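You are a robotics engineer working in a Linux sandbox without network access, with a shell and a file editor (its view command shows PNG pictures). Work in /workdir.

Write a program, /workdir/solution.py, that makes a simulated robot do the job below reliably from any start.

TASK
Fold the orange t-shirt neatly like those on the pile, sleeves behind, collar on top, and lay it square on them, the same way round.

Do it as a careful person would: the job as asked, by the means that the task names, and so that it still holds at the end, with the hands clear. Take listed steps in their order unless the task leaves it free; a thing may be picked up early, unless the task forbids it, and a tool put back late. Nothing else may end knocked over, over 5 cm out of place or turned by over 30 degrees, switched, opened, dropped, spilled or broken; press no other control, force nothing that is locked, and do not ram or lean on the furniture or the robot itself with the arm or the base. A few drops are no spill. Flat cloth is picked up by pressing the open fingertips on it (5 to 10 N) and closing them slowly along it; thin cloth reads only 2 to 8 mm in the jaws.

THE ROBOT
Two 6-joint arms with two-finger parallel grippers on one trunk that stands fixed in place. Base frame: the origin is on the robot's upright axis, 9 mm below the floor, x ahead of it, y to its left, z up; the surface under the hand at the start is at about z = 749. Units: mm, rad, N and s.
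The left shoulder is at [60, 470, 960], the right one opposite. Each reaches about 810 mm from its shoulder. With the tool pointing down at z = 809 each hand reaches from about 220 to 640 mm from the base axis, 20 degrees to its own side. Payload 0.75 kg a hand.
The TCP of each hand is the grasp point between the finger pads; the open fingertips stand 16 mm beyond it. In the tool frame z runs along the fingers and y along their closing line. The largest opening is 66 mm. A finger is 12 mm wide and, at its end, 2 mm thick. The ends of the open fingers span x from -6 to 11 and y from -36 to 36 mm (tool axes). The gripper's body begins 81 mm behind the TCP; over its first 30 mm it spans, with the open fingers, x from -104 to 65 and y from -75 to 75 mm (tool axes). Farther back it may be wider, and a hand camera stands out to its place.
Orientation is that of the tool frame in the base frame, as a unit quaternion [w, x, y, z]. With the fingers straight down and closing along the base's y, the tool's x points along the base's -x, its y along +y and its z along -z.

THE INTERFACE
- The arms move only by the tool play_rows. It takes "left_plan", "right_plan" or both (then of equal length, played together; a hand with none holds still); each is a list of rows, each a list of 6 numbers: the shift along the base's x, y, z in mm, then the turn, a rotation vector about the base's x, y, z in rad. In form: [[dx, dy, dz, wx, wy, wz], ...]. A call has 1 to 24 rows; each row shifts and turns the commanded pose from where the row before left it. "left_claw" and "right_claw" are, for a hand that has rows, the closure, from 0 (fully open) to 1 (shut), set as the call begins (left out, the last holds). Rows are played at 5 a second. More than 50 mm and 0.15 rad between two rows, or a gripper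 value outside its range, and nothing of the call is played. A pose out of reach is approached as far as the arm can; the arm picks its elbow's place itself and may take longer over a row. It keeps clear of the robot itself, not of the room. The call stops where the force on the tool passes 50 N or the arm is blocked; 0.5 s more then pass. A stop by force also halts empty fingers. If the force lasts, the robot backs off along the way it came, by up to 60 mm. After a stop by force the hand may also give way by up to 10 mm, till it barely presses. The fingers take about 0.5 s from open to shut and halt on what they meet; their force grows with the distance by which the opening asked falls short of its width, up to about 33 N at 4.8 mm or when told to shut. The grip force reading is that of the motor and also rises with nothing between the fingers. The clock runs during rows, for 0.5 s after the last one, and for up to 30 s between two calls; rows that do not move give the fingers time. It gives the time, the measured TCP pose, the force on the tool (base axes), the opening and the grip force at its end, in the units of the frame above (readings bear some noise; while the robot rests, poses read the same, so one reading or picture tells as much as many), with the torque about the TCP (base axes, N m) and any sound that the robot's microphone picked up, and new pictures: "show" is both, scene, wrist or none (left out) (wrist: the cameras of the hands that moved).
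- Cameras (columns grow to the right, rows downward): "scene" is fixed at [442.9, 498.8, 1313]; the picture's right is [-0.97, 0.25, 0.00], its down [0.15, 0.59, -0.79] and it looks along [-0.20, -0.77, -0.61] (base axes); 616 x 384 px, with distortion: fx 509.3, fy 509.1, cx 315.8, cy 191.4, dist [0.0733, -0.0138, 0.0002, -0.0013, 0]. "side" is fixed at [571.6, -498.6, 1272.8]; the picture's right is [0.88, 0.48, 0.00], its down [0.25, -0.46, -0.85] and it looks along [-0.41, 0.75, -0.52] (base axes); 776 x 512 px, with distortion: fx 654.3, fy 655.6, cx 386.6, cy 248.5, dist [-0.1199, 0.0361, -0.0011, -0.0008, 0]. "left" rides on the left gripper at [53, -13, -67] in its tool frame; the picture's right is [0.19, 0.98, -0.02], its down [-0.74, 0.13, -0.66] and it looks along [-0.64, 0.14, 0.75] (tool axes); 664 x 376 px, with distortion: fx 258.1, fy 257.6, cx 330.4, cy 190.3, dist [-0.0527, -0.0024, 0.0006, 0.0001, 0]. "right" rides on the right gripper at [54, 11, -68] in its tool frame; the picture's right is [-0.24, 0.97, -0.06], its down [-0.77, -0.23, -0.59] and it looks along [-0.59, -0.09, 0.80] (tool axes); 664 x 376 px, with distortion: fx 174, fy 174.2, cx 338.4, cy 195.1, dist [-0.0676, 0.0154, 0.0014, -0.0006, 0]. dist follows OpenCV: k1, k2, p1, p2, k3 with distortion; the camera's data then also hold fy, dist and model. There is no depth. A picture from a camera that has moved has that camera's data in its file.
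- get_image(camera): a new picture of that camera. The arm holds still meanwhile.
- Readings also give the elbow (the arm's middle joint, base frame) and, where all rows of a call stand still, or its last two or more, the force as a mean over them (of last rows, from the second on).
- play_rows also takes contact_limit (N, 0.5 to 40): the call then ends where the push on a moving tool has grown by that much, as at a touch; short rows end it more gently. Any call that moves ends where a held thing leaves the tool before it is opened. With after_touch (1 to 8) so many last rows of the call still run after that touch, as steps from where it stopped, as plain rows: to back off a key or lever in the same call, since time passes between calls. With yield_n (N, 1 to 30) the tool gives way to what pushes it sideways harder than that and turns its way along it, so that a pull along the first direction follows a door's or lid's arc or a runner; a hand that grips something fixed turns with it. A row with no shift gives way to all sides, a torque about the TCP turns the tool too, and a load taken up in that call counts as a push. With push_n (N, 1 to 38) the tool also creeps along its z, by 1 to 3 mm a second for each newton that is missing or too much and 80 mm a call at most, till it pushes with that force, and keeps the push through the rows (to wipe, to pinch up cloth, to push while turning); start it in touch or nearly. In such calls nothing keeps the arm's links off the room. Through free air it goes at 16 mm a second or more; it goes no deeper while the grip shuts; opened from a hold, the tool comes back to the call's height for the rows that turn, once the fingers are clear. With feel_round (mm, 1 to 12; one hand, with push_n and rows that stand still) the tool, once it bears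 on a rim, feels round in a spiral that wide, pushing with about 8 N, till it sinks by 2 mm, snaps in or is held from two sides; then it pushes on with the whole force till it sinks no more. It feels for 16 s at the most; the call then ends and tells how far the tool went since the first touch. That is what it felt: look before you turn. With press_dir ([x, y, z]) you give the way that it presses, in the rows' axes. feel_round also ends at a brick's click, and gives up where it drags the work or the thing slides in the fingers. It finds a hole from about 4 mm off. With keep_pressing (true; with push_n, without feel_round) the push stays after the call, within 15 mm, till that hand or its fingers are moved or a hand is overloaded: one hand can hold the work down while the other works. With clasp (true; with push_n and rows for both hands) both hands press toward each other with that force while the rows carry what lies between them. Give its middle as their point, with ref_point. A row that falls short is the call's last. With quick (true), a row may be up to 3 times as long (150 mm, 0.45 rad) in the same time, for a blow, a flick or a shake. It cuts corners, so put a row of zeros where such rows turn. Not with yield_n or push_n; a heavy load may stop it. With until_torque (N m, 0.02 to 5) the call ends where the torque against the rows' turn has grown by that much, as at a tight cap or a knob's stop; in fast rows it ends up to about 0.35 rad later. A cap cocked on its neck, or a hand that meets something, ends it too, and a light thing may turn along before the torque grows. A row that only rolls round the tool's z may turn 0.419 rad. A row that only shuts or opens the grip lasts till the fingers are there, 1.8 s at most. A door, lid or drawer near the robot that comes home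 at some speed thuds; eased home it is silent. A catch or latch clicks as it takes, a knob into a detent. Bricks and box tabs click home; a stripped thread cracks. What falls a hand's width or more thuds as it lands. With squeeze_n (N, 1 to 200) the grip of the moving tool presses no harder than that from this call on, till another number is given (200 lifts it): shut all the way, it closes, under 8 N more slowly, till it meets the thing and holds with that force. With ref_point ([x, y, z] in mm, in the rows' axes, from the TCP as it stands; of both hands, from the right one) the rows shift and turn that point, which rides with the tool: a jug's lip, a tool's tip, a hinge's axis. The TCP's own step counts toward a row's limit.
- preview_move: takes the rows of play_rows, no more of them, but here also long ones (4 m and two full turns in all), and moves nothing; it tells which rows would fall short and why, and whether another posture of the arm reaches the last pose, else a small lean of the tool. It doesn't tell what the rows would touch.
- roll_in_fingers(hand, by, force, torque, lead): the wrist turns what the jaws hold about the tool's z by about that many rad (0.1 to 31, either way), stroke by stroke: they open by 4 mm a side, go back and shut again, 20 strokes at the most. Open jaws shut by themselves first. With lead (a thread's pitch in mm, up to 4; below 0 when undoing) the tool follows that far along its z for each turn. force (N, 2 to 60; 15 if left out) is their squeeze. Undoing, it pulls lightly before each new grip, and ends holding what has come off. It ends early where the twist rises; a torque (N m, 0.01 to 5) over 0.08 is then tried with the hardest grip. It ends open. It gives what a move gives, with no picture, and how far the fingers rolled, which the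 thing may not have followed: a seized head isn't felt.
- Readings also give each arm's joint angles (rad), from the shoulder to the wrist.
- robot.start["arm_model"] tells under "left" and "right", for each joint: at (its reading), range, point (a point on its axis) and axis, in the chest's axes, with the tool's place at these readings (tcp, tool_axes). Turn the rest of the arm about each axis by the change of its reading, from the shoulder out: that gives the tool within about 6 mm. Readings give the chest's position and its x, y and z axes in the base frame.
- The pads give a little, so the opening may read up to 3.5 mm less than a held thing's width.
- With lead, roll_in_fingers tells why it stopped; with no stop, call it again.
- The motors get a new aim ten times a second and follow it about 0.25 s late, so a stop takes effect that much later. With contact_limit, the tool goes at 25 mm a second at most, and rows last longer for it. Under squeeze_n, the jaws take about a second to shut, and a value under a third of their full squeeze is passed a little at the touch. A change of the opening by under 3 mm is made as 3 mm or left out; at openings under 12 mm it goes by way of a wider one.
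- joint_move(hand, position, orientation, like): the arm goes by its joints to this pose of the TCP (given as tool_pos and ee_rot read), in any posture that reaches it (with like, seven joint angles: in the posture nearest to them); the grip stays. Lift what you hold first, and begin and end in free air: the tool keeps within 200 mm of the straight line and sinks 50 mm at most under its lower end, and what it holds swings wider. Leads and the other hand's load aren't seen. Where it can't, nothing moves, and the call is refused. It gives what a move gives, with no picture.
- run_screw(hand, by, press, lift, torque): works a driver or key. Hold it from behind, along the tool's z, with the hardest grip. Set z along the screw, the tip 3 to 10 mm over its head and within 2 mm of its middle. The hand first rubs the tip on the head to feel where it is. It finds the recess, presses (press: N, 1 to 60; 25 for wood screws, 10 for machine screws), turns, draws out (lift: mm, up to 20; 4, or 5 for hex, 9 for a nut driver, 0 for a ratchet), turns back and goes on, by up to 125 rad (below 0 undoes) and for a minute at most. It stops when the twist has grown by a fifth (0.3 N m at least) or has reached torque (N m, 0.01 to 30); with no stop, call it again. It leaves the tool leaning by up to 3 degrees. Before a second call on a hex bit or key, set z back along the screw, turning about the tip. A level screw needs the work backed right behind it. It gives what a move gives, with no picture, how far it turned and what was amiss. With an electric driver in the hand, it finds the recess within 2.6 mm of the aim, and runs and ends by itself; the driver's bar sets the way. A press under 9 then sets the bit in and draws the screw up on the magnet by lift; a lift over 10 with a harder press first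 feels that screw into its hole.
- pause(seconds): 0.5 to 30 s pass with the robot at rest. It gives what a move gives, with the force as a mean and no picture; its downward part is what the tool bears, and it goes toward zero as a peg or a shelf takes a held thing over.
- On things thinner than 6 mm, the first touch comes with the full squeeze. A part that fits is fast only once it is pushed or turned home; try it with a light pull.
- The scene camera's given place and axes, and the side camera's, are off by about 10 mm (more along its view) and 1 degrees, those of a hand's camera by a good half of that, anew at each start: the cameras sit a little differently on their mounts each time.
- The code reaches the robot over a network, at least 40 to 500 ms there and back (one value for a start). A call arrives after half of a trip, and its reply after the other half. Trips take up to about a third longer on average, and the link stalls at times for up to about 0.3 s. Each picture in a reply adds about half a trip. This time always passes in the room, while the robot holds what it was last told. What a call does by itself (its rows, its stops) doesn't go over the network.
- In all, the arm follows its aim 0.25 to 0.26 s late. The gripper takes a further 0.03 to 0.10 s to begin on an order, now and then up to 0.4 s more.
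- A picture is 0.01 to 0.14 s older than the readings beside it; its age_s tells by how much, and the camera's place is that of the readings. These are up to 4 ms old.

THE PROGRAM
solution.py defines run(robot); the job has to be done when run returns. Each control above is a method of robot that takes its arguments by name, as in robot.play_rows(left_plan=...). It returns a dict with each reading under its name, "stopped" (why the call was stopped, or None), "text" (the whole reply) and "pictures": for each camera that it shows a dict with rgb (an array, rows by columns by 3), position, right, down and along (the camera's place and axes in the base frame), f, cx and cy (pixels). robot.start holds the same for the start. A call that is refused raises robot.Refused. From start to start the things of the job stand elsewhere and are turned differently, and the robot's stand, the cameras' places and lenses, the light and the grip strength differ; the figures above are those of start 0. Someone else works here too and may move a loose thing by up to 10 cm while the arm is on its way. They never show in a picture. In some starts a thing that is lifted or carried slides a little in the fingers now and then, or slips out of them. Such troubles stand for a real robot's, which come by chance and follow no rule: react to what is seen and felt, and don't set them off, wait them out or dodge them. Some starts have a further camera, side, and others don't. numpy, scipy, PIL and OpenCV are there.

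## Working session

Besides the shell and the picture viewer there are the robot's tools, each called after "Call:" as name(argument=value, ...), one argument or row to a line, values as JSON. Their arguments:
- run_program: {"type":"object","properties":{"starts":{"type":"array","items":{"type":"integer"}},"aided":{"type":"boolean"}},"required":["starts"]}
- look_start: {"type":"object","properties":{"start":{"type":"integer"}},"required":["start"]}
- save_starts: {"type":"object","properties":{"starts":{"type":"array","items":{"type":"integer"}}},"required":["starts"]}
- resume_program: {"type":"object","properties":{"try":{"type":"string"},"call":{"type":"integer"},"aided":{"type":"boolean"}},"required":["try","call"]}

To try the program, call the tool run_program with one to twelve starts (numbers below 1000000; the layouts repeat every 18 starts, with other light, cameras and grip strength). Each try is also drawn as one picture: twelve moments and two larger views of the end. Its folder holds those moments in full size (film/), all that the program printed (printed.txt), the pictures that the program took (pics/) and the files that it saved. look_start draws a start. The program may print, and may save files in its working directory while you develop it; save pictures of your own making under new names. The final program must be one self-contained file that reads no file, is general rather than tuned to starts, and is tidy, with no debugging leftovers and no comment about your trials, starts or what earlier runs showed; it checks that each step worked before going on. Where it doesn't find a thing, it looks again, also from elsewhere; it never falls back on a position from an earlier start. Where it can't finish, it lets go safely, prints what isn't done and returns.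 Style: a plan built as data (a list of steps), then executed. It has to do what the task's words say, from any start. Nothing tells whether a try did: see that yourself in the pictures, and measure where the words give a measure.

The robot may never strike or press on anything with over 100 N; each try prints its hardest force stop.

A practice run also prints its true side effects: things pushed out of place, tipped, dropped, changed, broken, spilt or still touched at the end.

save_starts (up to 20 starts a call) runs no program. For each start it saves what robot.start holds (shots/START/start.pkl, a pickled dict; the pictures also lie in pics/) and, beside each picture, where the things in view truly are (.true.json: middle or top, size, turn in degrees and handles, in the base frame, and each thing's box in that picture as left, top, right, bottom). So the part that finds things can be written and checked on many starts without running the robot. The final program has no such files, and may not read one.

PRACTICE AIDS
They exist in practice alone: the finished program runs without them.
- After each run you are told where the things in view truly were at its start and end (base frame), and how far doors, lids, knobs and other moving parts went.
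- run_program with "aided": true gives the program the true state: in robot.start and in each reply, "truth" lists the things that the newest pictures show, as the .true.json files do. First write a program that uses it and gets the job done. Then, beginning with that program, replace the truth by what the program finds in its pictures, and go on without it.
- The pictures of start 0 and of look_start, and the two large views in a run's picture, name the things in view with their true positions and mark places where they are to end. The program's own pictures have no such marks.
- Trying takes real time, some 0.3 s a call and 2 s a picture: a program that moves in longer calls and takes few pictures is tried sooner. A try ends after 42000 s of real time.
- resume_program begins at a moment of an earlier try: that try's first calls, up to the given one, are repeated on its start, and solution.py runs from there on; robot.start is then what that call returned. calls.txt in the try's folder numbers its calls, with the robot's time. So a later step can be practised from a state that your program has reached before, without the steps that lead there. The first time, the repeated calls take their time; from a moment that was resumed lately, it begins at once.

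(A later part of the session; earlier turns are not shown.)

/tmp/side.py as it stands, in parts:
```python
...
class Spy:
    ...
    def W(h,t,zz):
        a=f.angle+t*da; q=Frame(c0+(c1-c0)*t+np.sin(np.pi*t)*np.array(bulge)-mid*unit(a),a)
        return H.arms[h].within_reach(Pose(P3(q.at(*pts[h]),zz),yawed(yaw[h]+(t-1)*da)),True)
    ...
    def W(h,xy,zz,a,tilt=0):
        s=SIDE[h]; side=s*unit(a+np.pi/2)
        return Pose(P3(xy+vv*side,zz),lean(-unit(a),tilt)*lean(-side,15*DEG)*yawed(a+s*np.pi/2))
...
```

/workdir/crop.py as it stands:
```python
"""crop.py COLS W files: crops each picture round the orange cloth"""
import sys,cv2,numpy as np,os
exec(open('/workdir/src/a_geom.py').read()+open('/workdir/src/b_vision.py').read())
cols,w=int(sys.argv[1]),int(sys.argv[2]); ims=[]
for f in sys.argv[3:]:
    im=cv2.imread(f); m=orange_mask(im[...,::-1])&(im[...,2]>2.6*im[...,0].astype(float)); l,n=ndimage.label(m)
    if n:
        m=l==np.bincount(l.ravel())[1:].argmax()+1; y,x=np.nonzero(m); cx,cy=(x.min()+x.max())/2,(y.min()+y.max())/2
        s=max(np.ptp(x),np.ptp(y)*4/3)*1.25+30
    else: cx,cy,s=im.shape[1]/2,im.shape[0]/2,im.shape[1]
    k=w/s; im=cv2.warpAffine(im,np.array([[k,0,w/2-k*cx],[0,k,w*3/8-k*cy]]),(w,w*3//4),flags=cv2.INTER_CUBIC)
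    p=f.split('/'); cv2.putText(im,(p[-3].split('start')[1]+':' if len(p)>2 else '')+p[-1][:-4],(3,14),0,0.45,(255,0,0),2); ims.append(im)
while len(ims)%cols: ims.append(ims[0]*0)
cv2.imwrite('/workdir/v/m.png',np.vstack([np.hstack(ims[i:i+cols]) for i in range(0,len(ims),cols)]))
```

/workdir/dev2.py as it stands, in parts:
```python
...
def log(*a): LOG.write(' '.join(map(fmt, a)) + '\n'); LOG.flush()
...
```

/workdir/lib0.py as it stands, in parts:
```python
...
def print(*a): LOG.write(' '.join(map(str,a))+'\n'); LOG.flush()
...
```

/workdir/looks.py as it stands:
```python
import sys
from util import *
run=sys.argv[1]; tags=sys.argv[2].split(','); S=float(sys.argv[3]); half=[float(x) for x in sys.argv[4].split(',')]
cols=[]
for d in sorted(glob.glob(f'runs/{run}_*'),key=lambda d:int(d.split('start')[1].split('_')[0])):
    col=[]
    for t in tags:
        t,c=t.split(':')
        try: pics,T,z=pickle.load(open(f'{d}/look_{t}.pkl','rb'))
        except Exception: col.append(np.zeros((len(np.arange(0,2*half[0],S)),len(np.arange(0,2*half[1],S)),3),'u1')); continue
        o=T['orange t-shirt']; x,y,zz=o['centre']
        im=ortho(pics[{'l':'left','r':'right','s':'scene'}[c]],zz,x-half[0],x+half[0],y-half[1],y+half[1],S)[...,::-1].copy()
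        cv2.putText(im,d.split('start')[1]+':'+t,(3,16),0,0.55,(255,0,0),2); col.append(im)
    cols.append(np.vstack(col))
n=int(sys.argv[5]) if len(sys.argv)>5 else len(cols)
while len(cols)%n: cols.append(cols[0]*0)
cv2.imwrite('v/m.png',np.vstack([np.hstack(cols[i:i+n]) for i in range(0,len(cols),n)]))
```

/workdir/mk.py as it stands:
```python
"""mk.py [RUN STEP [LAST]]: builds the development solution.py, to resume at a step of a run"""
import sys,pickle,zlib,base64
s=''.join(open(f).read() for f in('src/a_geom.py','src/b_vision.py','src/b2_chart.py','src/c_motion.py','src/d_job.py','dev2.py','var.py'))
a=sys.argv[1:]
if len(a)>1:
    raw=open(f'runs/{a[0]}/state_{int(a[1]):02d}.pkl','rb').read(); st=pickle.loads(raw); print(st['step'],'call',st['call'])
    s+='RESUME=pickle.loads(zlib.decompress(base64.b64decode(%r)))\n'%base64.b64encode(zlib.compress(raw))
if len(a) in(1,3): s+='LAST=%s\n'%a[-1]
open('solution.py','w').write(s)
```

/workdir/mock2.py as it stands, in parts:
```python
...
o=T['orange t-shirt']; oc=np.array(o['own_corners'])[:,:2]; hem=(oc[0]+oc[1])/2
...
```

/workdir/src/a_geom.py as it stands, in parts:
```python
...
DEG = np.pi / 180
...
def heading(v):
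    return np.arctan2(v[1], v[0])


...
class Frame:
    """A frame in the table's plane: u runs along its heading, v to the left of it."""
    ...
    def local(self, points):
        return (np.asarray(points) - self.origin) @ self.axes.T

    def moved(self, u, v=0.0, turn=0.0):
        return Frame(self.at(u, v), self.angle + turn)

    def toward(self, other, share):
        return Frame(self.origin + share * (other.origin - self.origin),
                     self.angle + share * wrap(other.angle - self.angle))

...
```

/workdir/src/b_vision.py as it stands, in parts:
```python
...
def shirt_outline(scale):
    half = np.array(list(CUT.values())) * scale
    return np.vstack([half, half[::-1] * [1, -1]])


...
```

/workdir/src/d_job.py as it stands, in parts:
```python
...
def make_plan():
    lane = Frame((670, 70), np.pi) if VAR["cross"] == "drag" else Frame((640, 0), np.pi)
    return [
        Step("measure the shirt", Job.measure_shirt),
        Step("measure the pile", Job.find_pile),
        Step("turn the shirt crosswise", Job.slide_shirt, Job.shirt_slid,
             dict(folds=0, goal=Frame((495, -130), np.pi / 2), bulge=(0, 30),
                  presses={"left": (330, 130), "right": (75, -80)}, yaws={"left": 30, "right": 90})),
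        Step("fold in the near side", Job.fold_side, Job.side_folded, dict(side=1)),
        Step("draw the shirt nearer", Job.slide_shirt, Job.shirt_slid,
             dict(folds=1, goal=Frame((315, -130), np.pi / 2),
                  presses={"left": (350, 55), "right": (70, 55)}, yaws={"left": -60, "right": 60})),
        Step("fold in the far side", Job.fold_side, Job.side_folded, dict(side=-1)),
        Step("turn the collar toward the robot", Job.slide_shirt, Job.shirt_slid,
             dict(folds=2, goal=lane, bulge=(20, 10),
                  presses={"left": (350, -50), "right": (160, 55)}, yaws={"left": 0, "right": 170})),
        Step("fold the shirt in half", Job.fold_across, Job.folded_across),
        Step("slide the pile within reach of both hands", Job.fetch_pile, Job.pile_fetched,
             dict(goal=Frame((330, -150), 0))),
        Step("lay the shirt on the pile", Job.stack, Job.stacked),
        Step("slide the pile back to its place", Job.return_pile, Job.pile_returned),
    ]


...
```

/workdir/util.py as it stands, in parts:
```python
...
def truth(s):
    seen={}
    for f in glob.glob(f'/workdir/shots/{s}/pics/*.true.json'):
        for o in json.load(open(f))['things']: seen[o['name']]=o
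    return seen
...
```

```bash
cd /workdir && sed -i 's/yaws={"left": 0, "right": 170}/yaws={"left": 0, "right": 60}/' src/d_job.py && python mk.py && for k in 0 12 15 16 17; do python mock2.py $k | grep -E "RISK|TROUB|VAR" | grep -v " 7[67]5.\]"; done; cat > t_clear.py <<'E'
exec(''.join(open('src/'+f).read() for f in('a_geom.py','b_vision.py')))
from util import truth
import sys
P=shirt_outline(1); P=np.vstack([np.linspace(a,b,10) for a,b in zip(P,np.roll(P,-1,0))])
for bulge in ((0,0),(0,30),(20,50)):
  out=[];xs=[]
  for n in range(18):
    T=truth(n); o=T['orange t-shirt']
    if 'folded blue kids t-shirt' not in T: continue
    oc=np.array(o['own_corners'])[:,:2]; hem=(oc[0]+oc[1])/2; f=Frame(hem,heading(np.array(o['neck'][:2])-hem)).moved(217); g=Frame((495,-130),np.pi/2).moved(217)
    c=np.array(T['folded blue kids t-shirt']['corners'])[:,:2]; c=c[np.argsort(c[:,0])]; PF=Frame(c.mean(0),heading(c[2:].mean(0)-c[:2].mean(0)))
    d=[];x=[]
    for t in np.linspace(0,1,30):
        q=f.toward(g,t); q=Frame(q.origin+np.sin(np.pi*t)*np.array(bulge),q.angle).moved(-217); W=q.origin+P@q.axes
        d.append((np.abs(PF.local(W))-[112,90]).max(1).min()); x.append(W[:,0].min())
    out.append((n,round(min(d)),round(d[-1]),round(PF.angle/DEG))); xs.append(round(min(x)))
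  print(bulge,out,xs)
E
python t_clear.py
```

```text
# VAR {'layout': 0, 'w': 56, 'a': 35, 'low': 25, 'cross': 'drag'}
# VAR {'layout': 12, 'w': 56, 'a': 35, 'low': 25, 'cross': 'drag'}
# VAR {'layout': 15, 'w': 38, 'a': 20, 'low': 20, 'cross': 'drag'}
   RISK left [494. 185. 789.] [-12.  93.  62.] True 5.2
   RISK right [424. -80. 774.] [ 16.  87. -51.] True 6.4
   RISK left [528. 185. 770.] [-12.  84.  64.] True 17.9
   RISK right [456. -80. 770.] [ 17.  80. -53.] True 17.2
# VAR {'layout': 16, 'w': 56, 'a': 35, 'low': 25, 'cross': 110}
# VAR {'layout': 17, 'w': 46, 'a': 25, 'low': 25, 'cross': 60}
   RISK right [416. -80. 773.] [ 16.  88. -51.] True 4.8
(0, 0) [(0, 108, 167, -30), (1, 66, 110, 22), (2, 40, 89, 19), (3, 13, 44, 21), (4, 74, 102, 5), (5, 54, 120, 5), (6, 72, 123, -33), (7, 92, 149, 11), (8, 89, 113, -4), (9, 20, 61, -17), (10, 80, 134, 15), (11, 14, 48, 7), (12, 137, 260, -26), (13, 29, 65, 0), (15, 18, 35, 38), (16, 118, 282, -13), (17, 106, 203, -8)] [166, 183, 171, 179, 163, 191, 177, 167, 217, 191, 186, 206, 207, 214, 223, 190, 190]
(0, 30) [(0, 121, 167, -30), (1, 81, 110, 22), (2, 62, 89, 19), (3, 32, 44, 21), (4, 94, 102, 5), (5, 82, 120, 5), (6, 91, 123, -33), (7, 108, 149, 11), (8, 113, 113, -4), (9, 47, 61, -17), (10, 80, 134, 15), (11, 36, 48, 7), (12, 137, 260, -26), (13, 53, 65, 0), (15, 23, 35, 38), (16, 118, 282, -13), (17, 106, 203, -8)] [166, 183, 171, 179, 163, 191, 177, 167, 217, 191, 186, 206, 207, 214, 223, 190, 190]
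(20, 50) [(0, 130, 167, -30), (1, 81, 110, 22), (2, 76, 89, 19), (3, 40, 44, 21), (4, 101, 102, 5), (5, 90, 120, 5), (6, 105, 123, -33), (7, 108, 149, 11), (8, 113, 113, -4), (9, 61, 61, -17), (10, 80, 134, 15), (11, 48, 48, 7), (12, 137, 260, -26), (13, 65, 65, 0), (15, 26, 35, 38), (16, 118, 282, -13), (17, 106, 203, -8)] [180, 183, 183, 195, 178, 206, 193, 181, 234, 210, 203, 221, 216, 232, 241, 205, 190]
```

```bash
cd /workdir && sed -i 's/bulge=(0, 30)/bulge=(20, 40)/' src/d_job.py && python mk.py && python mock2.py 3 | grep -E "RISK|TROUB|VAR" | grep -v " 7[678].\.\]"
```

```text
# VAR {'layout': 3, 'w': 38, 'a': 20, 'low': 20, 'cross': 'drag'}
```

Call:
run_program(
  starts=[0,1,2,3,4,5,6,7,8,9,10,11],
  aided=true,
)

```text
start 0: the program ran to its end; ended at 65 s after 27 calls; force stops 0; side effects: none; picture: runs/020_start0/film.png
truly, at the start (base frame, mm): orange t-shirt middle [426.0, 54.0, 751.0], its own corners (two of the hem, then the upper outer ends) [[197.0, -117.0, 751.0], [191.0, 216.0, 751.0], [535.0, 309.0, 752.0], [545.0, -196.0, 752.0]], the middle of its top edge [628.0, 58.0, 751.0], 100% lying open; folded blue kids t-shirt middle [365.0, -447.0, 779.0]; folded teal kids t-shirt middle [362.0, -439.0, 759.0]
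truly, at the end (base frame, mm): orange t-shirt middle [501.0, 115.0, 752.0], its own corners (two of the hem, then the upper outer ends) [[661.0, -108.0, 751.0], [348.0, -104.0, 751.0], [250.0, 222.0, 751.0], [743.0, 194.0, 750.0]], the middle of its top edge [501.0, 307.0, 751.0], 97% lying open; folded blue kids t-shirt middle [365.0, -447.0, 779.0]; folded teal kids t-shirt middle [362.0, -439.0, 759.0]
Could not turn the shirt crosswise: it doesn't look right afterwards.
Not done: turn the shirt crosswise; fold in the near side; draw the shirt nearer; fold in the far side; turn the collar toward the robot; fold the shirt in half; slide the pile within reach of both hands; lay the shirt on the pile; slide the pile back to its place.

start 1: the program ran to its end; ended at 279 s after 115 calls; force stops 2, the hardest at 62 N; side effects: kid pile was pushed out of place; picture: runs/020_start1/film.png
truly, at the start (base frame, mm): orange t-shirt middle [454.0, 50.0, 741.0], its own corners (two of the hem, then the upper outer ends) [[183.0, -40.0, 740.0], [282.0, 278.0, 741.0], [639.0, 256.0, 741.0], [488.0, -225.0, 741.0]], the middle of its top edge [647.0, -11.0, 740.0], 100% lying open; folded blue kids t-shirt middle [322.0, -393.0, 769.0]; folded teal kids t-shirt middle [314.0, -390.0, 748.0]
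truly, at the end (base frame, mm): orange t-shirt middle [321.0, -244.0, 782.0], its own corners (two of the hem, then the upper outer ends) [[399.0, -150.0, 791.0], [416.0, -311.0, 755.0], [320.0, -278.0, 741.0], [289.0, -158.0, 812.0]], the middle of its top edge [423.0, -257.0, 777.0], 28% lying open; folded blue kids t-shirt middle [324.0, -169.0, 768.0]; folded teal kids t-shirt middle [316.0, -169.0, 748.0]
Could not slide the pile back to its place: it doesn't look right afterwards.
Not done: slide the pile back to its place.

start 2: the program ran to its end; ended at 128 s after 65 calls; force stops 0; side effects: none; picture: runs/020_start2/film.png
truly, at the start (base frame, mm): orange t-shirt middle [434.0, 71.0, 735.0], its own corners (two of the hem, then the upper outer ends) [[217.0, -114.0, 735.0], [190.0, 218.0, 735.0], [528.0, 331.0, 736.0], [569.0, -172.0, 736.0]], the middle of its top edge [636.0, 87.0, 734.0], 100% lying open; folded blue kids t-shirt middle [395.0, -358.0, 763.0]
truly, at the end (base frame, mm): orange t-shirt middle [441.0, -1.0, 743.0], its own corners (two of the hem, then the upper outer ends) [[637.0, -25.0, 753.0], [590.0, -95.0, 755.0], [355.0, 34.0, 747.0], [343.0, -34.0, 754.0]], the middle of its top edge [258.0, -8.0, 734.0], 45% lying open; folded blue kids t-shirt middle [395.0, -358.0, 763.0]; folded teal kids t-shirt middle [387.0, -355.0, 743.0]
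Could not turn the collar toward the robot: it doesn't look right afterwards.
Not done: turn the collar toward the robot; fold the shirt in half; slide the pile within reach of both hands; lay the shirt on the pile; slide the pile back to its place.

start 3: the program ran to its end; ended at 121 s after 42 calls; force stops 0; side effects: none; picture: runs/020_start3/film.png
truly, at the start (base frame, mm): orange t-shirt middle [443.0, 148.0, 750.0], its own corners (two of the hem, then the upper outer ends) [[209.0, -16.0, 749.0], [213.0, 317.0, 750.0], [560.0, 399.0, 750.0], [554.0, -106.0, 750.0]], the middle of its top edge [645.0, 145.0, 749.0], 100% lying open; folded blue kids t-shirt middle [487.0, -297.0, 778.0]; folded teal kids t-shirt middle [479.0, -294.0, 757.0]
truly, at the end (base frame, mm): orange t-shirt middle [356.0, 103.0, 752.0], its own corners (two of the hem, then the upper outer ends) [[502.0, -124.0, 749.0], [295.0, -105.0, 766.0], [352.0, 205.0, 762.0], [581.0, 226.0, 751.0]], the middle of its top edge [324.0, 301.0, 749.0], 82% lying open; folded blue kids t-shirt middle [487.0, -297.0, 778.0]; folded teal kids t-shirt middle [479.0, -294.0, 757.0]
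Could not fold in the far side: the cloth was moved.
Not done: fold in the far side; turn the collar toward the robot; fold the shirt in half; slide the pile within reach of both hands; lay the shirt on the pile; slide the pile back to its place.

start 4: the program ran to its end; ended at 62 s after 26 calls; force stops 0; side effects: none; picture: runs/020_start4/film.png
truly, at the start (base frame, mm): orange t-shirt middle [419.0, 124.0, 732.0], its own corners (two of the hem, then the upper outer ends) [[185.0, -38.0, 732.0], [190.0, 295.0, 732.0], [538.0, 375.0, 733.0], [530.0, -130.0, 733.0]], the middle of its top edge [622.0, 121.0, 732.0], 100% lying open; folded blue kids t-shirt middle [522.0, -335.0, 760.0]; folded teal kids t-shirt middle [515.0, -329.0, 740.0]
truly, at the end (base frame, mm): orange t-shirt middle [499.0, 115.0, 734.0], its own corners (two of the hem, then the upper outer ends) [[662.0, -101.0, 732.0], [366.0, -91.0, 732.0], [247.0, 223.0, 732.0], [735.0, 169.0, 731.0]], the middle of its top edge [501.0, 298.0, 732.0], 90% lying open; folded blue kids t-shirt middle [522.0, -335.0, 760.0]; folded teal kids t-shirt middle [515.0, -329.0, 740.0]
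truly, parts that move: socket switch turns from -7 (shut) to 7 (open) degrees: -7 at the start, -7 to -7 on the way, -7 at the end; second socket switch turns from -7 (shut) to 7 (open) degrees: 7 at the start, 7 to 7 on the way, 7 at the end
Could not turn the shirt crosswise: it doesn't look right afterwards.
Not done: turn the shirt crosswise; fold in the near side; draw the shirt nearer; fold in the far side; turn the collar toward the robot; fold the shirt in half; slide the pile within reach of both hands; lay the shirt on the pile; slide the pile back to its place.

start 5: the program ran to its end; ended at 97 s after 53 calls; force stops 0; side effects: none; picture: runs/020_start5/film.png
truly, at the start (base frame, mm): orange t-shirt middle [462.0, 50.0, 746.0], its own corners (two of the hem, then the upper outer ends) [[243.0, -133.0, 745.0], [219.0, 199.0, 746.0], [558.0, 310.0, 746.0], [595.0, -193.0, 746.0]], the middle of its top edge [664.0, 65.0, 745.0], 100% lying open; folded blue kids t-shirt middle [351.0, -357.0, 774.0]; folded teal kids t-shirt middle [344.0, -352.0, 753.0]
truly, at the end (base frame, mm): orange t-shirt middle [341.0, 107.0, 747.0], its own corners (two of the hem, then the upper outer ends) [[482.0, -123.0, 745.0], [254.0, -115.0, 760.0], [340.0, 200.0, 769.0], [567.0, 225.0, 745.0]], the middle of its top edge [313.0, 306.0, 745.0], 83% lying open; folded blue kids t-shirt middle [351.0, -357.0, 774.0]; folded teal kids t-shirt middle [344.0, -352.0, 753.0]
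Could not draw the shirt nearer: it doesn't look right afterwards.
Not done: draw the shirt nearer; fold in the far side; turn the collar toward the robot; fold the shirt in half; slide the pile within reach of both hands; lay the shirt on the pile; slide the pile back to its place.

start 6: the program ran to its end; ended at 193 s after 84 calls; force stops 0; side effects: none; picture: runs/020_start6/film.png
truly, at the start (base frame, mm): orange t-shirt middle [437.0, 25.0, 751.0], its own corners (two of the hem, then the upper outer ends) [[194.0, -126.0, 750.0], [216.0, 206.0, 751.0], [567.0, 269.0, 751.0], [534.0, -234.0, 751.0]], the middle of its top edge [639.0, 12.0, 750.0], 100% lying open; folded blue kids t-shirt middle [414.0, -426.0, 779.0]; folded teal kids t-shirt middle [406.0, -428.0, 758.0]
truly, at the end (base frame, mm): orange t-shirt middle [399.0, -429.0, 799.0], its own corners (two of the hem, then the upper outer ends) [[432.0, -302.0, 804.0], [474.0, -390.0, 810.0], [454.0, -482.0, 800.0], [339.0, -363.0, 810.0]], the middle of its top edge [469.0, -380.0, 795.0], 30% lying open; folded blue kids t-shirt middle [398.0, -419.0, 776.0]; folded teal kids t-shirt middle [389.0, -421.0, 757.0]
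truly, parts that move: socket switch turns from -7 (shut) to 7 (open) degrees: -7 at the start, -7 to -7 on the way, -7 at the end; second socket switch turns from -7 (shut) to 7 (open) degrees: 7 at the start, 7 to 7 on the way, 7 at the end
The orange shirt lies folded on the pile.

start 7: the program ran to its end; ended at 86 s after 40 calls; force stops 0; side effects: none; picture: runs/020_start7/film.png
truly, at the start (base frame, mm): orange t-shirt middle [428.0, 58.0, 741.0], its own corners (two of the hem, then the upper outer ends) [[202.0, -117.0, 741.0], [190.0, 216.0, 741.0], [533.0, 314.0, 742.0], [551.0, -190.0, 742.0]], the middle of its top edge [630.0, 65.0, 741.0], 100% lying open; folded blue kids t-shirt middle [352.0, -408.0, 769.0]; folded teal kids t-shirt middle [345.0, -404.0, 749.0]
truly, at the end (base frame, mm): orange t-shirt middle [341.0, 98.0, 746.0], its own corners (two of the hem, then the upper outer ends) [[378.0, -118.0, 763.0], [295.0, -123.0, 754.0], [375.0, 204.0, 751.0], [318.0, 209.0, 773.0]], the middle of its top edge [344.0, 297.0, 741.0], 58% lying open; folded teal kids t-shirt middle [345.0, -404.0, 749.0]; folded blue kids t-shirt middle [352.0, -408.0, 769.0]
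truly, parts that move: socket switch turns from -7 (shut) to 7 (open) degrees: -7 at the start, -7 to -7 on the way, -7 at the end; second socket switch turns from -7 (shut) to 7 (open) degrees: 7 at the start, 7 to 7 on the way, 7 at the end
Could not fold in the far side: an arm fell short of its pose.
Not done: fold in the far side; turn the collar toward the robot; fold the shirt in half; slide the pile within reach of both hands; lay the shirt on the pile; slide the pile back to its place.

start 8: the program ran to its end; ended at 93 s after 48 calls; force stops 0; side effects: none; picture: runs/020_start8/film.png
truly, at the start (base frame, mm): orange t-shirt middle [502.0, 137.0, 736.0], its own corners (two of the hem, then the upper outer ends) [[286.0, -49.0, 736.0], [256.0, 282.0, 736.0], [594.0, 398.0, 737.0], [638.0, -104.0, 737.0]], the middle of its top edge [704.0, 155.0, 736.0], 100% lying open; folded blue kids t-shirt middle [517.0, -346.0, 764.0]; folded teal kids t-shirt middle [511.0, -340.0, 744.0]
truly, at the end (base frame, mm): orange t-shirt middle [344.0, 102.0, 738.0], its own corners (two of the hem, then the upper outer ends) [[488.0, -127.0, 736.0], [276.0, -110.0, 752.0], [334.0, 197.0, 753.0], [569.0, 220.0, 737.0]], the middle of its top edge [315.0, 303.0, 736.0], 83% lying open; folded blue kids t-shirt middle [517.0, -346.0, 764.0]; folded teal kids t-shirt middle [511.0, -340.0, 744.0]
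Could not draw the shirt nearer: it doesn't look right afterwards.
Not done: draw the shirt nearer; fold in the far side; turn the collar toward the robot; fold the shirt in half; slide the pile within reach of both hands; lay the shirt on the pile; slide the pile back to its place.

start 9: the program ran to its end; ended at 76 s after 29 calls; force stops 0; side effects: none; picture: runs/020_start9/film.png
truly, at the start (base frame, mm): orange t-shirt middle [458.0, 109.0, 745.0], its own corners (two of the hem, then the upper outer ends) [[212.0, -35.0, 745.0], [243.0, 297.0, 745.0], [596.0, 349.0, 746.0], [548.0, -153.0, 746.0]], the middle of its top edge [660.0, 90.0, 745.0], 100% lying open; folded blue kids t-shirt middle [544.0, -319.0, 773.0]; folded teal kids t-shirt middle [540.0, -311.0, 753.0]
truly, at the end (base frame, mm): orange t-shirt middle [498.0, 117.0, 746.0], its own corners (two of the hem, then the upper outer ends) [[641.0, -125.0, 745.0], [312.0, -91.0, 745.0], [255.0, 233.0, 745.0], [757.0, 216.0, 746.0]], the middle of its top edge [508.0, 313.0, 745.0], 100% lying open; folded blue kids t-shirt middle [544.0, -319.0, 773.0]; folded teal kids t-shirt middle [540.0, -311.0, 753.0]
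Could not fold in the near side: the cloth was moved.
Not done: fold in the near side; draw the shirt nearer; fold in the far side; turn the collar toward the robot; fold the shirt in half; slide the pile within reach of both hands; lay the shirt on the pile; slide the pile back to its place.

start 10: the program ran to its end; ended at 215 s after 91 calls; force stops 0; side effects: kid pile was pushed out of place; picture: runs/020_start10/film.png
truly, at the start (base frame, mm): orange t-shirt middle [453.0, 52.0, 739.0], its own corners (two of the hem, then the upper outer ends) [[218.0, -110.0, 738.0], [224.0, 223.0, 739.0], [571.0, 302.0, 740.0], [563.0, -202.0, 739.0]], the middle of its top edge [655.0, 48.0, 738.0], 100% lying open; folded blue kids t-shirt middle [492.0, -397.0, 767.0]; folded teal kids t-shirt middle [485.0, -393.0, 746.0]
truly, at the end (base frame, mm): orange t-shirt middle [442.0, -327.0, 776.0], its own corners (two of the hem, then the upper outer ends) [[509.0, -249.0, 786.0], [537.0, -368.0, 749.0], [429.0, -385.0, 760.0], [387.0, -263.0, 793.0]], the middle of its top edge [547.0, -316.0, 763.0], 27% lying open; folded blue kids t-shirt middle [406.0, -278.0, 764.0]; folded teal kids t-shirt middle [407.0, -282.0, 746.0]; socket switch middle [882.0, -430.0, 1024.0], turned to -7.0 degrees (shut -7.0, open 7.0); second socket switch middle [879.0, -460.0, 1023.0], turned to 7.0 degrees (shut -7.0, open 7.0)
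truly, parts that move: socket switch turns from -7 (shut) to 7 (open) degrees: -7 at the start, -7 to -7 on the way, -7 at the end; second socket switch turns from -7 (shut) to 7 (open) degrees: 7 at the start, 7 to 7 on the way, 7 at the end
Could not slide the pile back to its place: it doesn't look right afterwards.
Not done: slide the pile back to its place.

start 11: the program ran to its end; ended at 72 s after 31 calls; force stops 0; side effects: none; picture: runs/020_start11/film.png
truly, at the start (base frame, mm): orange t-shirt middle [486.0, 125.0, 735.0], its own corners (two of the hem, then the upper outer ends) [[279.0, -72.0, 734.0], [234.0, 258.0, 734.0], [565.0, 391.0, 735.0], [634.0, -109.0, 735.0]], the middle of its top edge [687.0, 153.0, 734.0], 100% lying open; folded blue kids t-shirt middle [461.0, -283.0, 762.0]; folded teal kids t-shirt middle [454.0, -278.0, 742.0]
truly, at the end (base frame, mm): orange t-shirt middle [493.0, 111.0, 735.0], its own corners (two of the hem, then the upper outer ends) [[639.0, -130.0, 734.0], [310.0, -102.0, 735.0], [249.0, 229.0, 735.0], [752.0, 210.0, 736.0]], the middle of its top edge [504.0, 309.0, 734.0], 100% lying open; folded blue kids t-shirt middle [461.0, -283.0, 762.0]; folded teal kids t-shirt middle [454.0, -278.0, 742.0]
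Could not fold in the near side: an arm fell short of its pose.
Not done: fold in the near side; draw the shirt nearer; fold in the far side; turn the collar toward the robot; fold the shirt in half; slide the pile within reach of both hands; lay the shirt on the pile; slide the pile back to its place.
```

```bash
cd /workdir; cat > sm <<'E'
#!/usr/bin/env python
"""sm RUN [regex]: one line of notes for each start"""
import sys,glob,re
pat=sys.argv[2] if len(sys.argv)>2 else '.'
for d in sorted(glob.glob(f'runs/{sys.argv[1]}_*'),key=lambda d:int(d.split('start')[1].split('_')[0])):
    L=[re.sub(r' +',' ',re.sub(r' t\d+$','',l[2:].strip())).replace('[ ','[') for l in open(d+'/log.txt') if l[0]=='#' and 'STEP' not in l and 'VAR' not in l and re.search(pat,l)]
    print(d.split('start')[1],'|'.join(re.sub(r'(\d\d)\.\d?',r'\1',l) for l in L))
E
chmod +x sm; ./sm 020
```

```text
0 cal [191 47] 1.5 750 [101 100] [0.3 0.3 0.5 0.5 0.6 0.4 0.5 0.7 0.9 1.2 1.4 1.8 0.5 0.8] @7|pile Box(365,-441 -30° 209x175) 5.7 2.3 @9|shirt [476 -133] 86 [1000 1000] 9.3 @15|TROUBLE check @15|shirt [495 -128] 90 [1000 1000] 11 @21|TROUBLE check @21|shirt [495 -127] 89 [1000 1000] 12 @27|TROUBLE check @27
1 cal [237 119] -17 741 [100 99] [0.4 0.3 0.4 0.4 0.5 0.5 0.5 0.6 0.9 0.9 1. 1.2 0.7 0.6 0.6] @7|pile Box(323,-390 21° 209x178) 6.7 3.4 @9|shirt [482 -131] 87 [1000 1000] 6.1 @15|shirt [449 -124] 85 [95 99] 3.5 @23|shirt [329 -131] 91 [209 87] 4.9 @30|TROUBLE check @30|shirt [320 -132] 90 [105 93] 4.5 @36|strip Box(337,84 90° 422x201) @44|strip Box(422,0 176° 417x187) @51|packet Box(444,66 -2.0° 202x206) @64|pile Box(324,-390 21° 207x178) 6.7 3.2 @66|fetched Box(315,-165 4.3° 210x174) Box(444,66 -1.1° 203x209) @71|TROUBLE stopped in row 3 (left hand): the force on the tool passed its limit at 50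 N (the readings are from after the stop); the commanded pose is now the measured one @74|fetched Box(316,-165 3.1° 210x175) Box(445,67 -0.8° 204x208) @77|TROUBLE check @77|TROUBLE stopped in row 3 (left hand): the force on the tool passed its limit at 62 N (the readings are from after the stop); the commanded pose is now the measured one @83|fetched Box(317,-166 3.0° 210x175) Box(445,67 -0.7° 204x209) @86|TROUBLE check @86|stacked Box(347,-159 -1.6° 147x231) @101|returned Box(331,-204 16° 171x258) @106|TROUBLE check @106|TROUBLE the cloth was moved @107|returned Box(343,-202 5.7° 168x224) @110|TROUBLE check @110|returned Box(335,-233 -21° 195x249) @115|TROUBLE check @115
2 cal [201 48] 4.9 733 [101 100] [0.3 0.3 0.5 0.5 0.8 0.4 0.4 0.7 0.9 0.8 1. 0.9 0.7 0.5 0.3] @7|pile Box(392,-360 19° 211x177) 5.7 2.4 @9|shirt [480 -129] 86 [1000 1000] 7.5 @14|shirt [452 -124] 85 [87 98] 4.5 @24|shirt [339 -139] 92 [102 170] 2.7 @30|TROUBLE check @30|shirt [315 -119] 89 [89 108] 2.6 @36|strip Box(330,92 87° 422x195) @44|strip Box(412,-12 168° 404x177) @51|TROUBLE check @51|strip Box(431,-8 174° 385x175) @58|TROUBLE check @58|strip Box(447,-3 178° 376x175) @65|TROUBLE check @65
3 cal [203 145] 0.1 750 [100 100 ] [0.3 0.3 0.3 0.5 0.4 0.5 0.3 0.4 0.8 0.5 0.8 0.8 0.5 0.6 0.3] @7|pile Box(482,-294 21° 210x176) 6.3 2.5 @9|shirt [479 -122] 87 [1000 1000] 7.3 @15|shirt [448 -118] 85 [85 106] 3.5 @24|shirt [333 -129] 91 [100 111] 4.3 @30|TROUBLE the cloth was moved @31|strip Box(358,88 90° 418x270) @34|TROUBLE check @34|TROUBLE the cloth was moved @35|strip Box(357,88 91° 419x270) @38|TROUBLE check @38|TROUBLE the cloth was moved @39|strip Box(356,88 91° 418x270) @42|TROUBLE check @42
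4 cal [185 131] -1.2 732 [101 100] [0.4 0.3 0.3 0.5 0.5 0.6 0.5 0.7 0.6 0.8 1.1 0.7 0.6 0.8 0.8] @7|pile Box(519,-326 4.5° 209x175) 5.8 2.4 @9|shirt [470 -135] 85 [1000 1000] 11 @15|TROUBLE check @15|shirt [493 -124] 89 [1000 1000] 17 @21|TROUBLE check @21|shirt [488 -128] 88 [1000 1000] 19 @26|TROUBLE check @26
5 cal [229 32] 3.9 751 [100 99] [0.7 0.5 0.5 0.5 0.5 0.5 0.6 0.8 1. 1. 1.7 1. 0.9 0.5 0.5] @7|pile Box(343,-353 5.3° 210x175) 5.4 2.1 @9|shirt [480 -132 ] 86 [1000 1000] 7.9 @16|shirt [453 -123] 85 [95 94] 3.7 @28|shirt [331 -137] 91 [121 98] 3.0 @36|TROUBLE check @36|shirt [315 -125] 89 [116 94] 5.2 @44|TROUBLE check @44|shirt [318 -133] 90 [115 131] 2.4 @53|TROUBLE check @53
6 cal [203 41] -4.0 749 [100 100] [0.4 0.4 0.4 0.5 0.6 0.6 0.4 0.8 0.8 1. 1.1 1.2 0.7 0.7 0.3] @7|pile Box(409,-428 56° 208x174) 5.1 1.9 @9|shirt [483 -131] 88 [1000 1000] 6.6 @15|shirt [453 -124] 87 [88 86] 3.3 @23|shirt [328 -134] 90 [103 101] 2.4 @29|strip Box(341,92 85° 422x188) @37|strip Box(456,66 175° 415x177) @45|hem 323 @51|packet Box(517,64 -3.5° 194x196) @55|pile Box(409,-428 56° 208x174) 5.0 1.9 @57|fetched Box(318,-157 7.2° 205x171) Box(518,67 -3.0° 196x194) @62|stacked Box(342,-142 5.7° 158x223) @74|returned Box(413,-397 45° 171x228) @79|TROUBLE check @79|returned Box(413,-413 45° 176x221) @84
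7 cal [193 50 ] 1.9 738 [101 100] [0.4 0.4 0.3 0.3 0.8 0.3 0.5 0.5 1. 0.9 1.2 0.9 0.8 0.6 0.3] @7|pile Box(347,-404 10° 214x179) 6.2 2.3 @9|shirt [486 -130] 88 [1000 1000] 5.9 @14|shirt [455 -126] 86 [92 97] 3.0 @22|shirt [327 -123] 90 [111 107] 1.4 @29|TROUBLE an arm fell short of its pose @38
8 cal [266 116] 4.6 739 [100 99] [0.3 0.3 0.2 0.4 0.7 0.4 0.3 0.4 0.6 0.6 0.9 0.7 0.5 0.4 0.4] @7|pile Box(497,-342 -4.1° 210x175) 5.8 2.3 @9|shirt [484 -120] 87 [1000 1000] 7.1 @15|shirt [438 -116] 84 [88 99] 3.9 @24|shirt [324 -134] 90 [101 118] 4.4 @31|TROUBLE check @31|shirt [320 -140] 91 [105 116] 2.8 @40|TROUBLE check @40|shirt [314 -132] 90 [103 117] 2.6 @48|TROUBLE check @48
9 cal [227 122] -5.1 744 [100 100 ] [0.3 0.3 0.5 0.4 0.5 0.3 0.4 0.4 1. 0.7 1. 1. 0.5 0.6 0.3] @7|pile Box(547,-315 -16° 211x177) 5.7 2.0 @9|shirt [481 -125] 86 [1000 1000] 7.2 @17|TROUBLE the cloth was moved @18|shirt [475 -116] 85 [868 48] 6.0 @21|TROUBLE check @21|TROUBLE the cloth was moved @22|shirt [476 -120] 85 [801 69] 6.4 @25|TROUBLE check @25|TROUBLE the cloth was moved @26|shirt [476 -120 ] 86 [921 48] 6.0 @29|TROUBLE check @29
10 cal [217 57] -1.2 741 [100 100] [0.3 0.5 0.4 0.4 0.5 0.5 0.4 0.6 0.9 0.9 1.5 1.2 0.8 0.7 0.6] @7|pile Box(485,-394 14° 209x176) 5.5 2.2 @9|shirt [479 -126] 86 [1000 1000] 6.5 @14|shirt [451 -120] 85 [98 90] 2.8 @23|shirt [326 -131] 89 [100 108] 4.9 @29|strip Box(343,87 86° 420x190) @37|strip Box(428,-5 174° 414x178) @45|packet Box(447,59 -4.1° 195x202) @57|pile Box(485,-394 14° 209x176) 5.5 2.2 @59|fetched Box(337,-167 4.3° 200x175) Box(447,59 -3.0° 197x204) @64|stacked Box(359,-159 0.8° 161x223) @77|returned Box(442,-314 9.1° 177x211) @82|TROUBLE check @82|TROUBLE the cloth was moved @83|returned Box(439,-308 8.1° 174x199) @86|TROUBLE check @86|returned Box(449,-317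 0.8° 167x219) @91|TROUBLE check @91
11 cal [258 91] 7.7 736 [100 99] [0.4 0.5 0.3 0.7 0.7 0.6 0.4 0.6 0.9 0.8 1.1 0.9 0.5 0.7 0.5] @7|pile Box(455,-281 6.6° 209x175) 5.2 2.0 @9|shirt [477 -124] 86 [1000 1000] 6.1 @16|TROUBLE an arm fell short of its pose @18|shirt [475 -119] 85 [769 76] 5.5 @21|TROUBLE check @21|TROUBLE an arm fell short of its pose @23|shirt [474 -117] 85 [815 62 ] 5.3 @26|TROUBLE check @26|TROUBLE an arm fell short of its pose @28|shirt [475 -118] 86 [895 49] 5.0 @31|TROUBLE check @31
```

```bash
cd /workdir && python looks.py 020 2shirt:l,3shirt:l 2.1 275,250 6; cp v/m.png v/a.png
```

```text
(no output)
```

View /workdir/v/a.png

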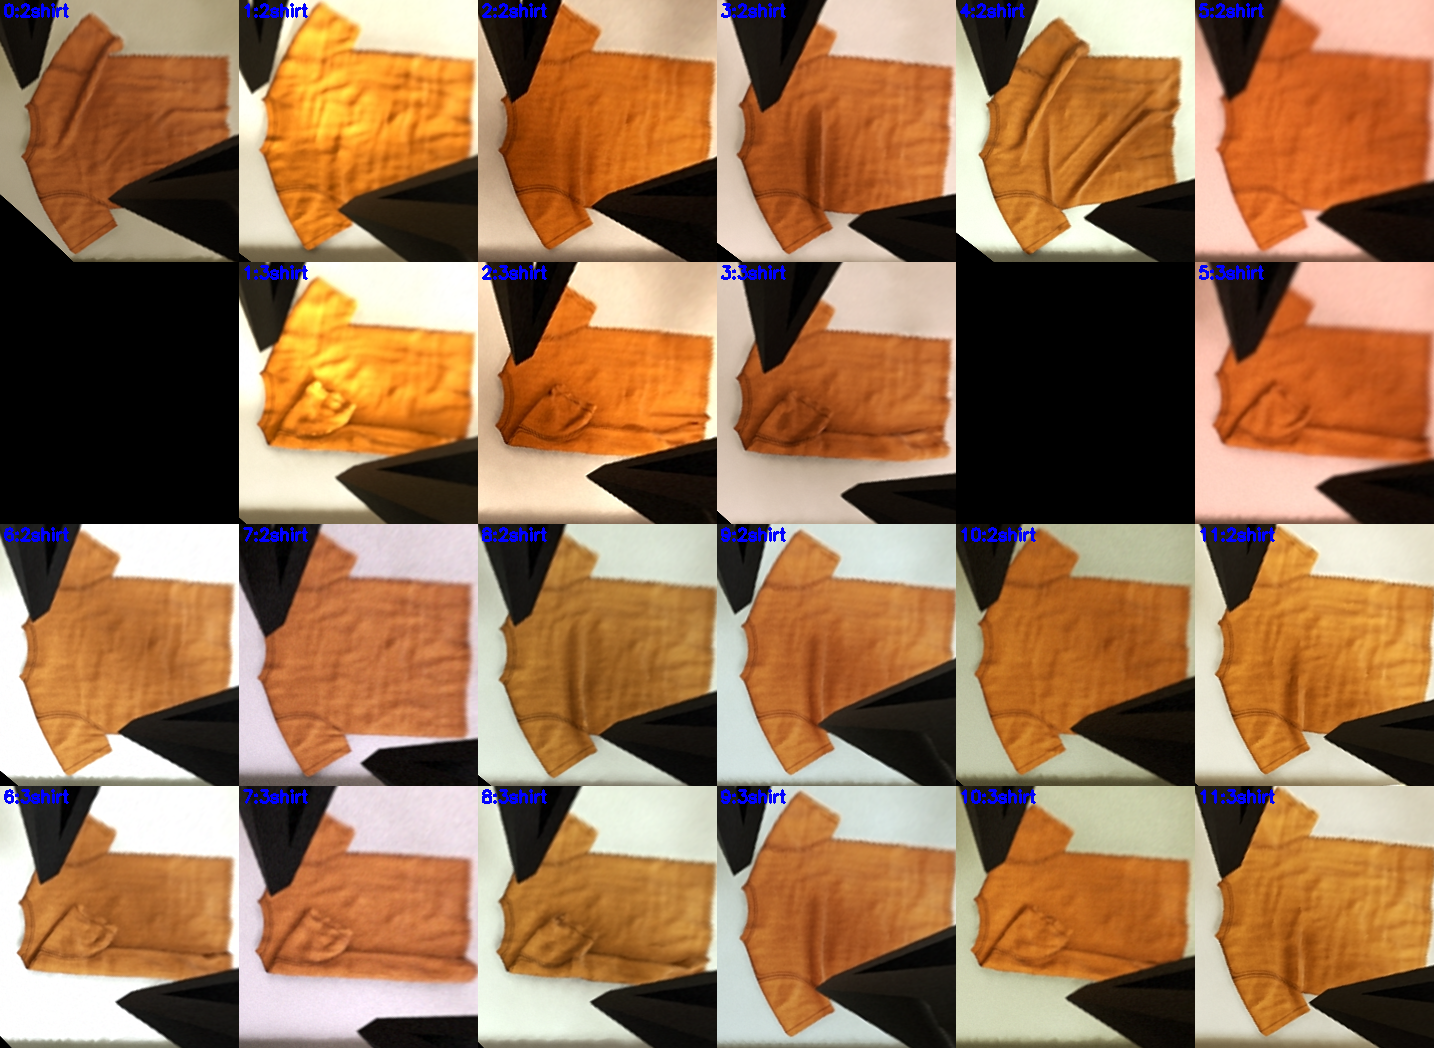

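```bash
cd /workdir && for s in 6 10; do ls runs/020_start$s/pics/*scene.png | sed 's/.*pics.//; s/_scene.png//' | tr '\n' ' '; echo; done; python crop.py 6 300 $(ls runs/020_start6/pics/*scene.png | tail -n 21 | sed -n '2p;3p;6p;10,17p;21p') $(ls runs/020_start10/pics/*scene.png | tail -n 23 | sed -n '3p;4p;6p;10,17p;19p')
```

```text
000 009 010 011 012 018 019 022 023 026 027 033 034 037 038 041 042 050 051 055 056 057 060 061 062 063 067 068 072 073 074 075 076 079 080 084 085 089 
000 009 010 011 012 017 018 022 023 026 027 033 034 037 038 041 042 051 052 056 057 058 064 065 066 067 071 072 077 078 079 080 081 084 085 089 090 093 094 098 
```

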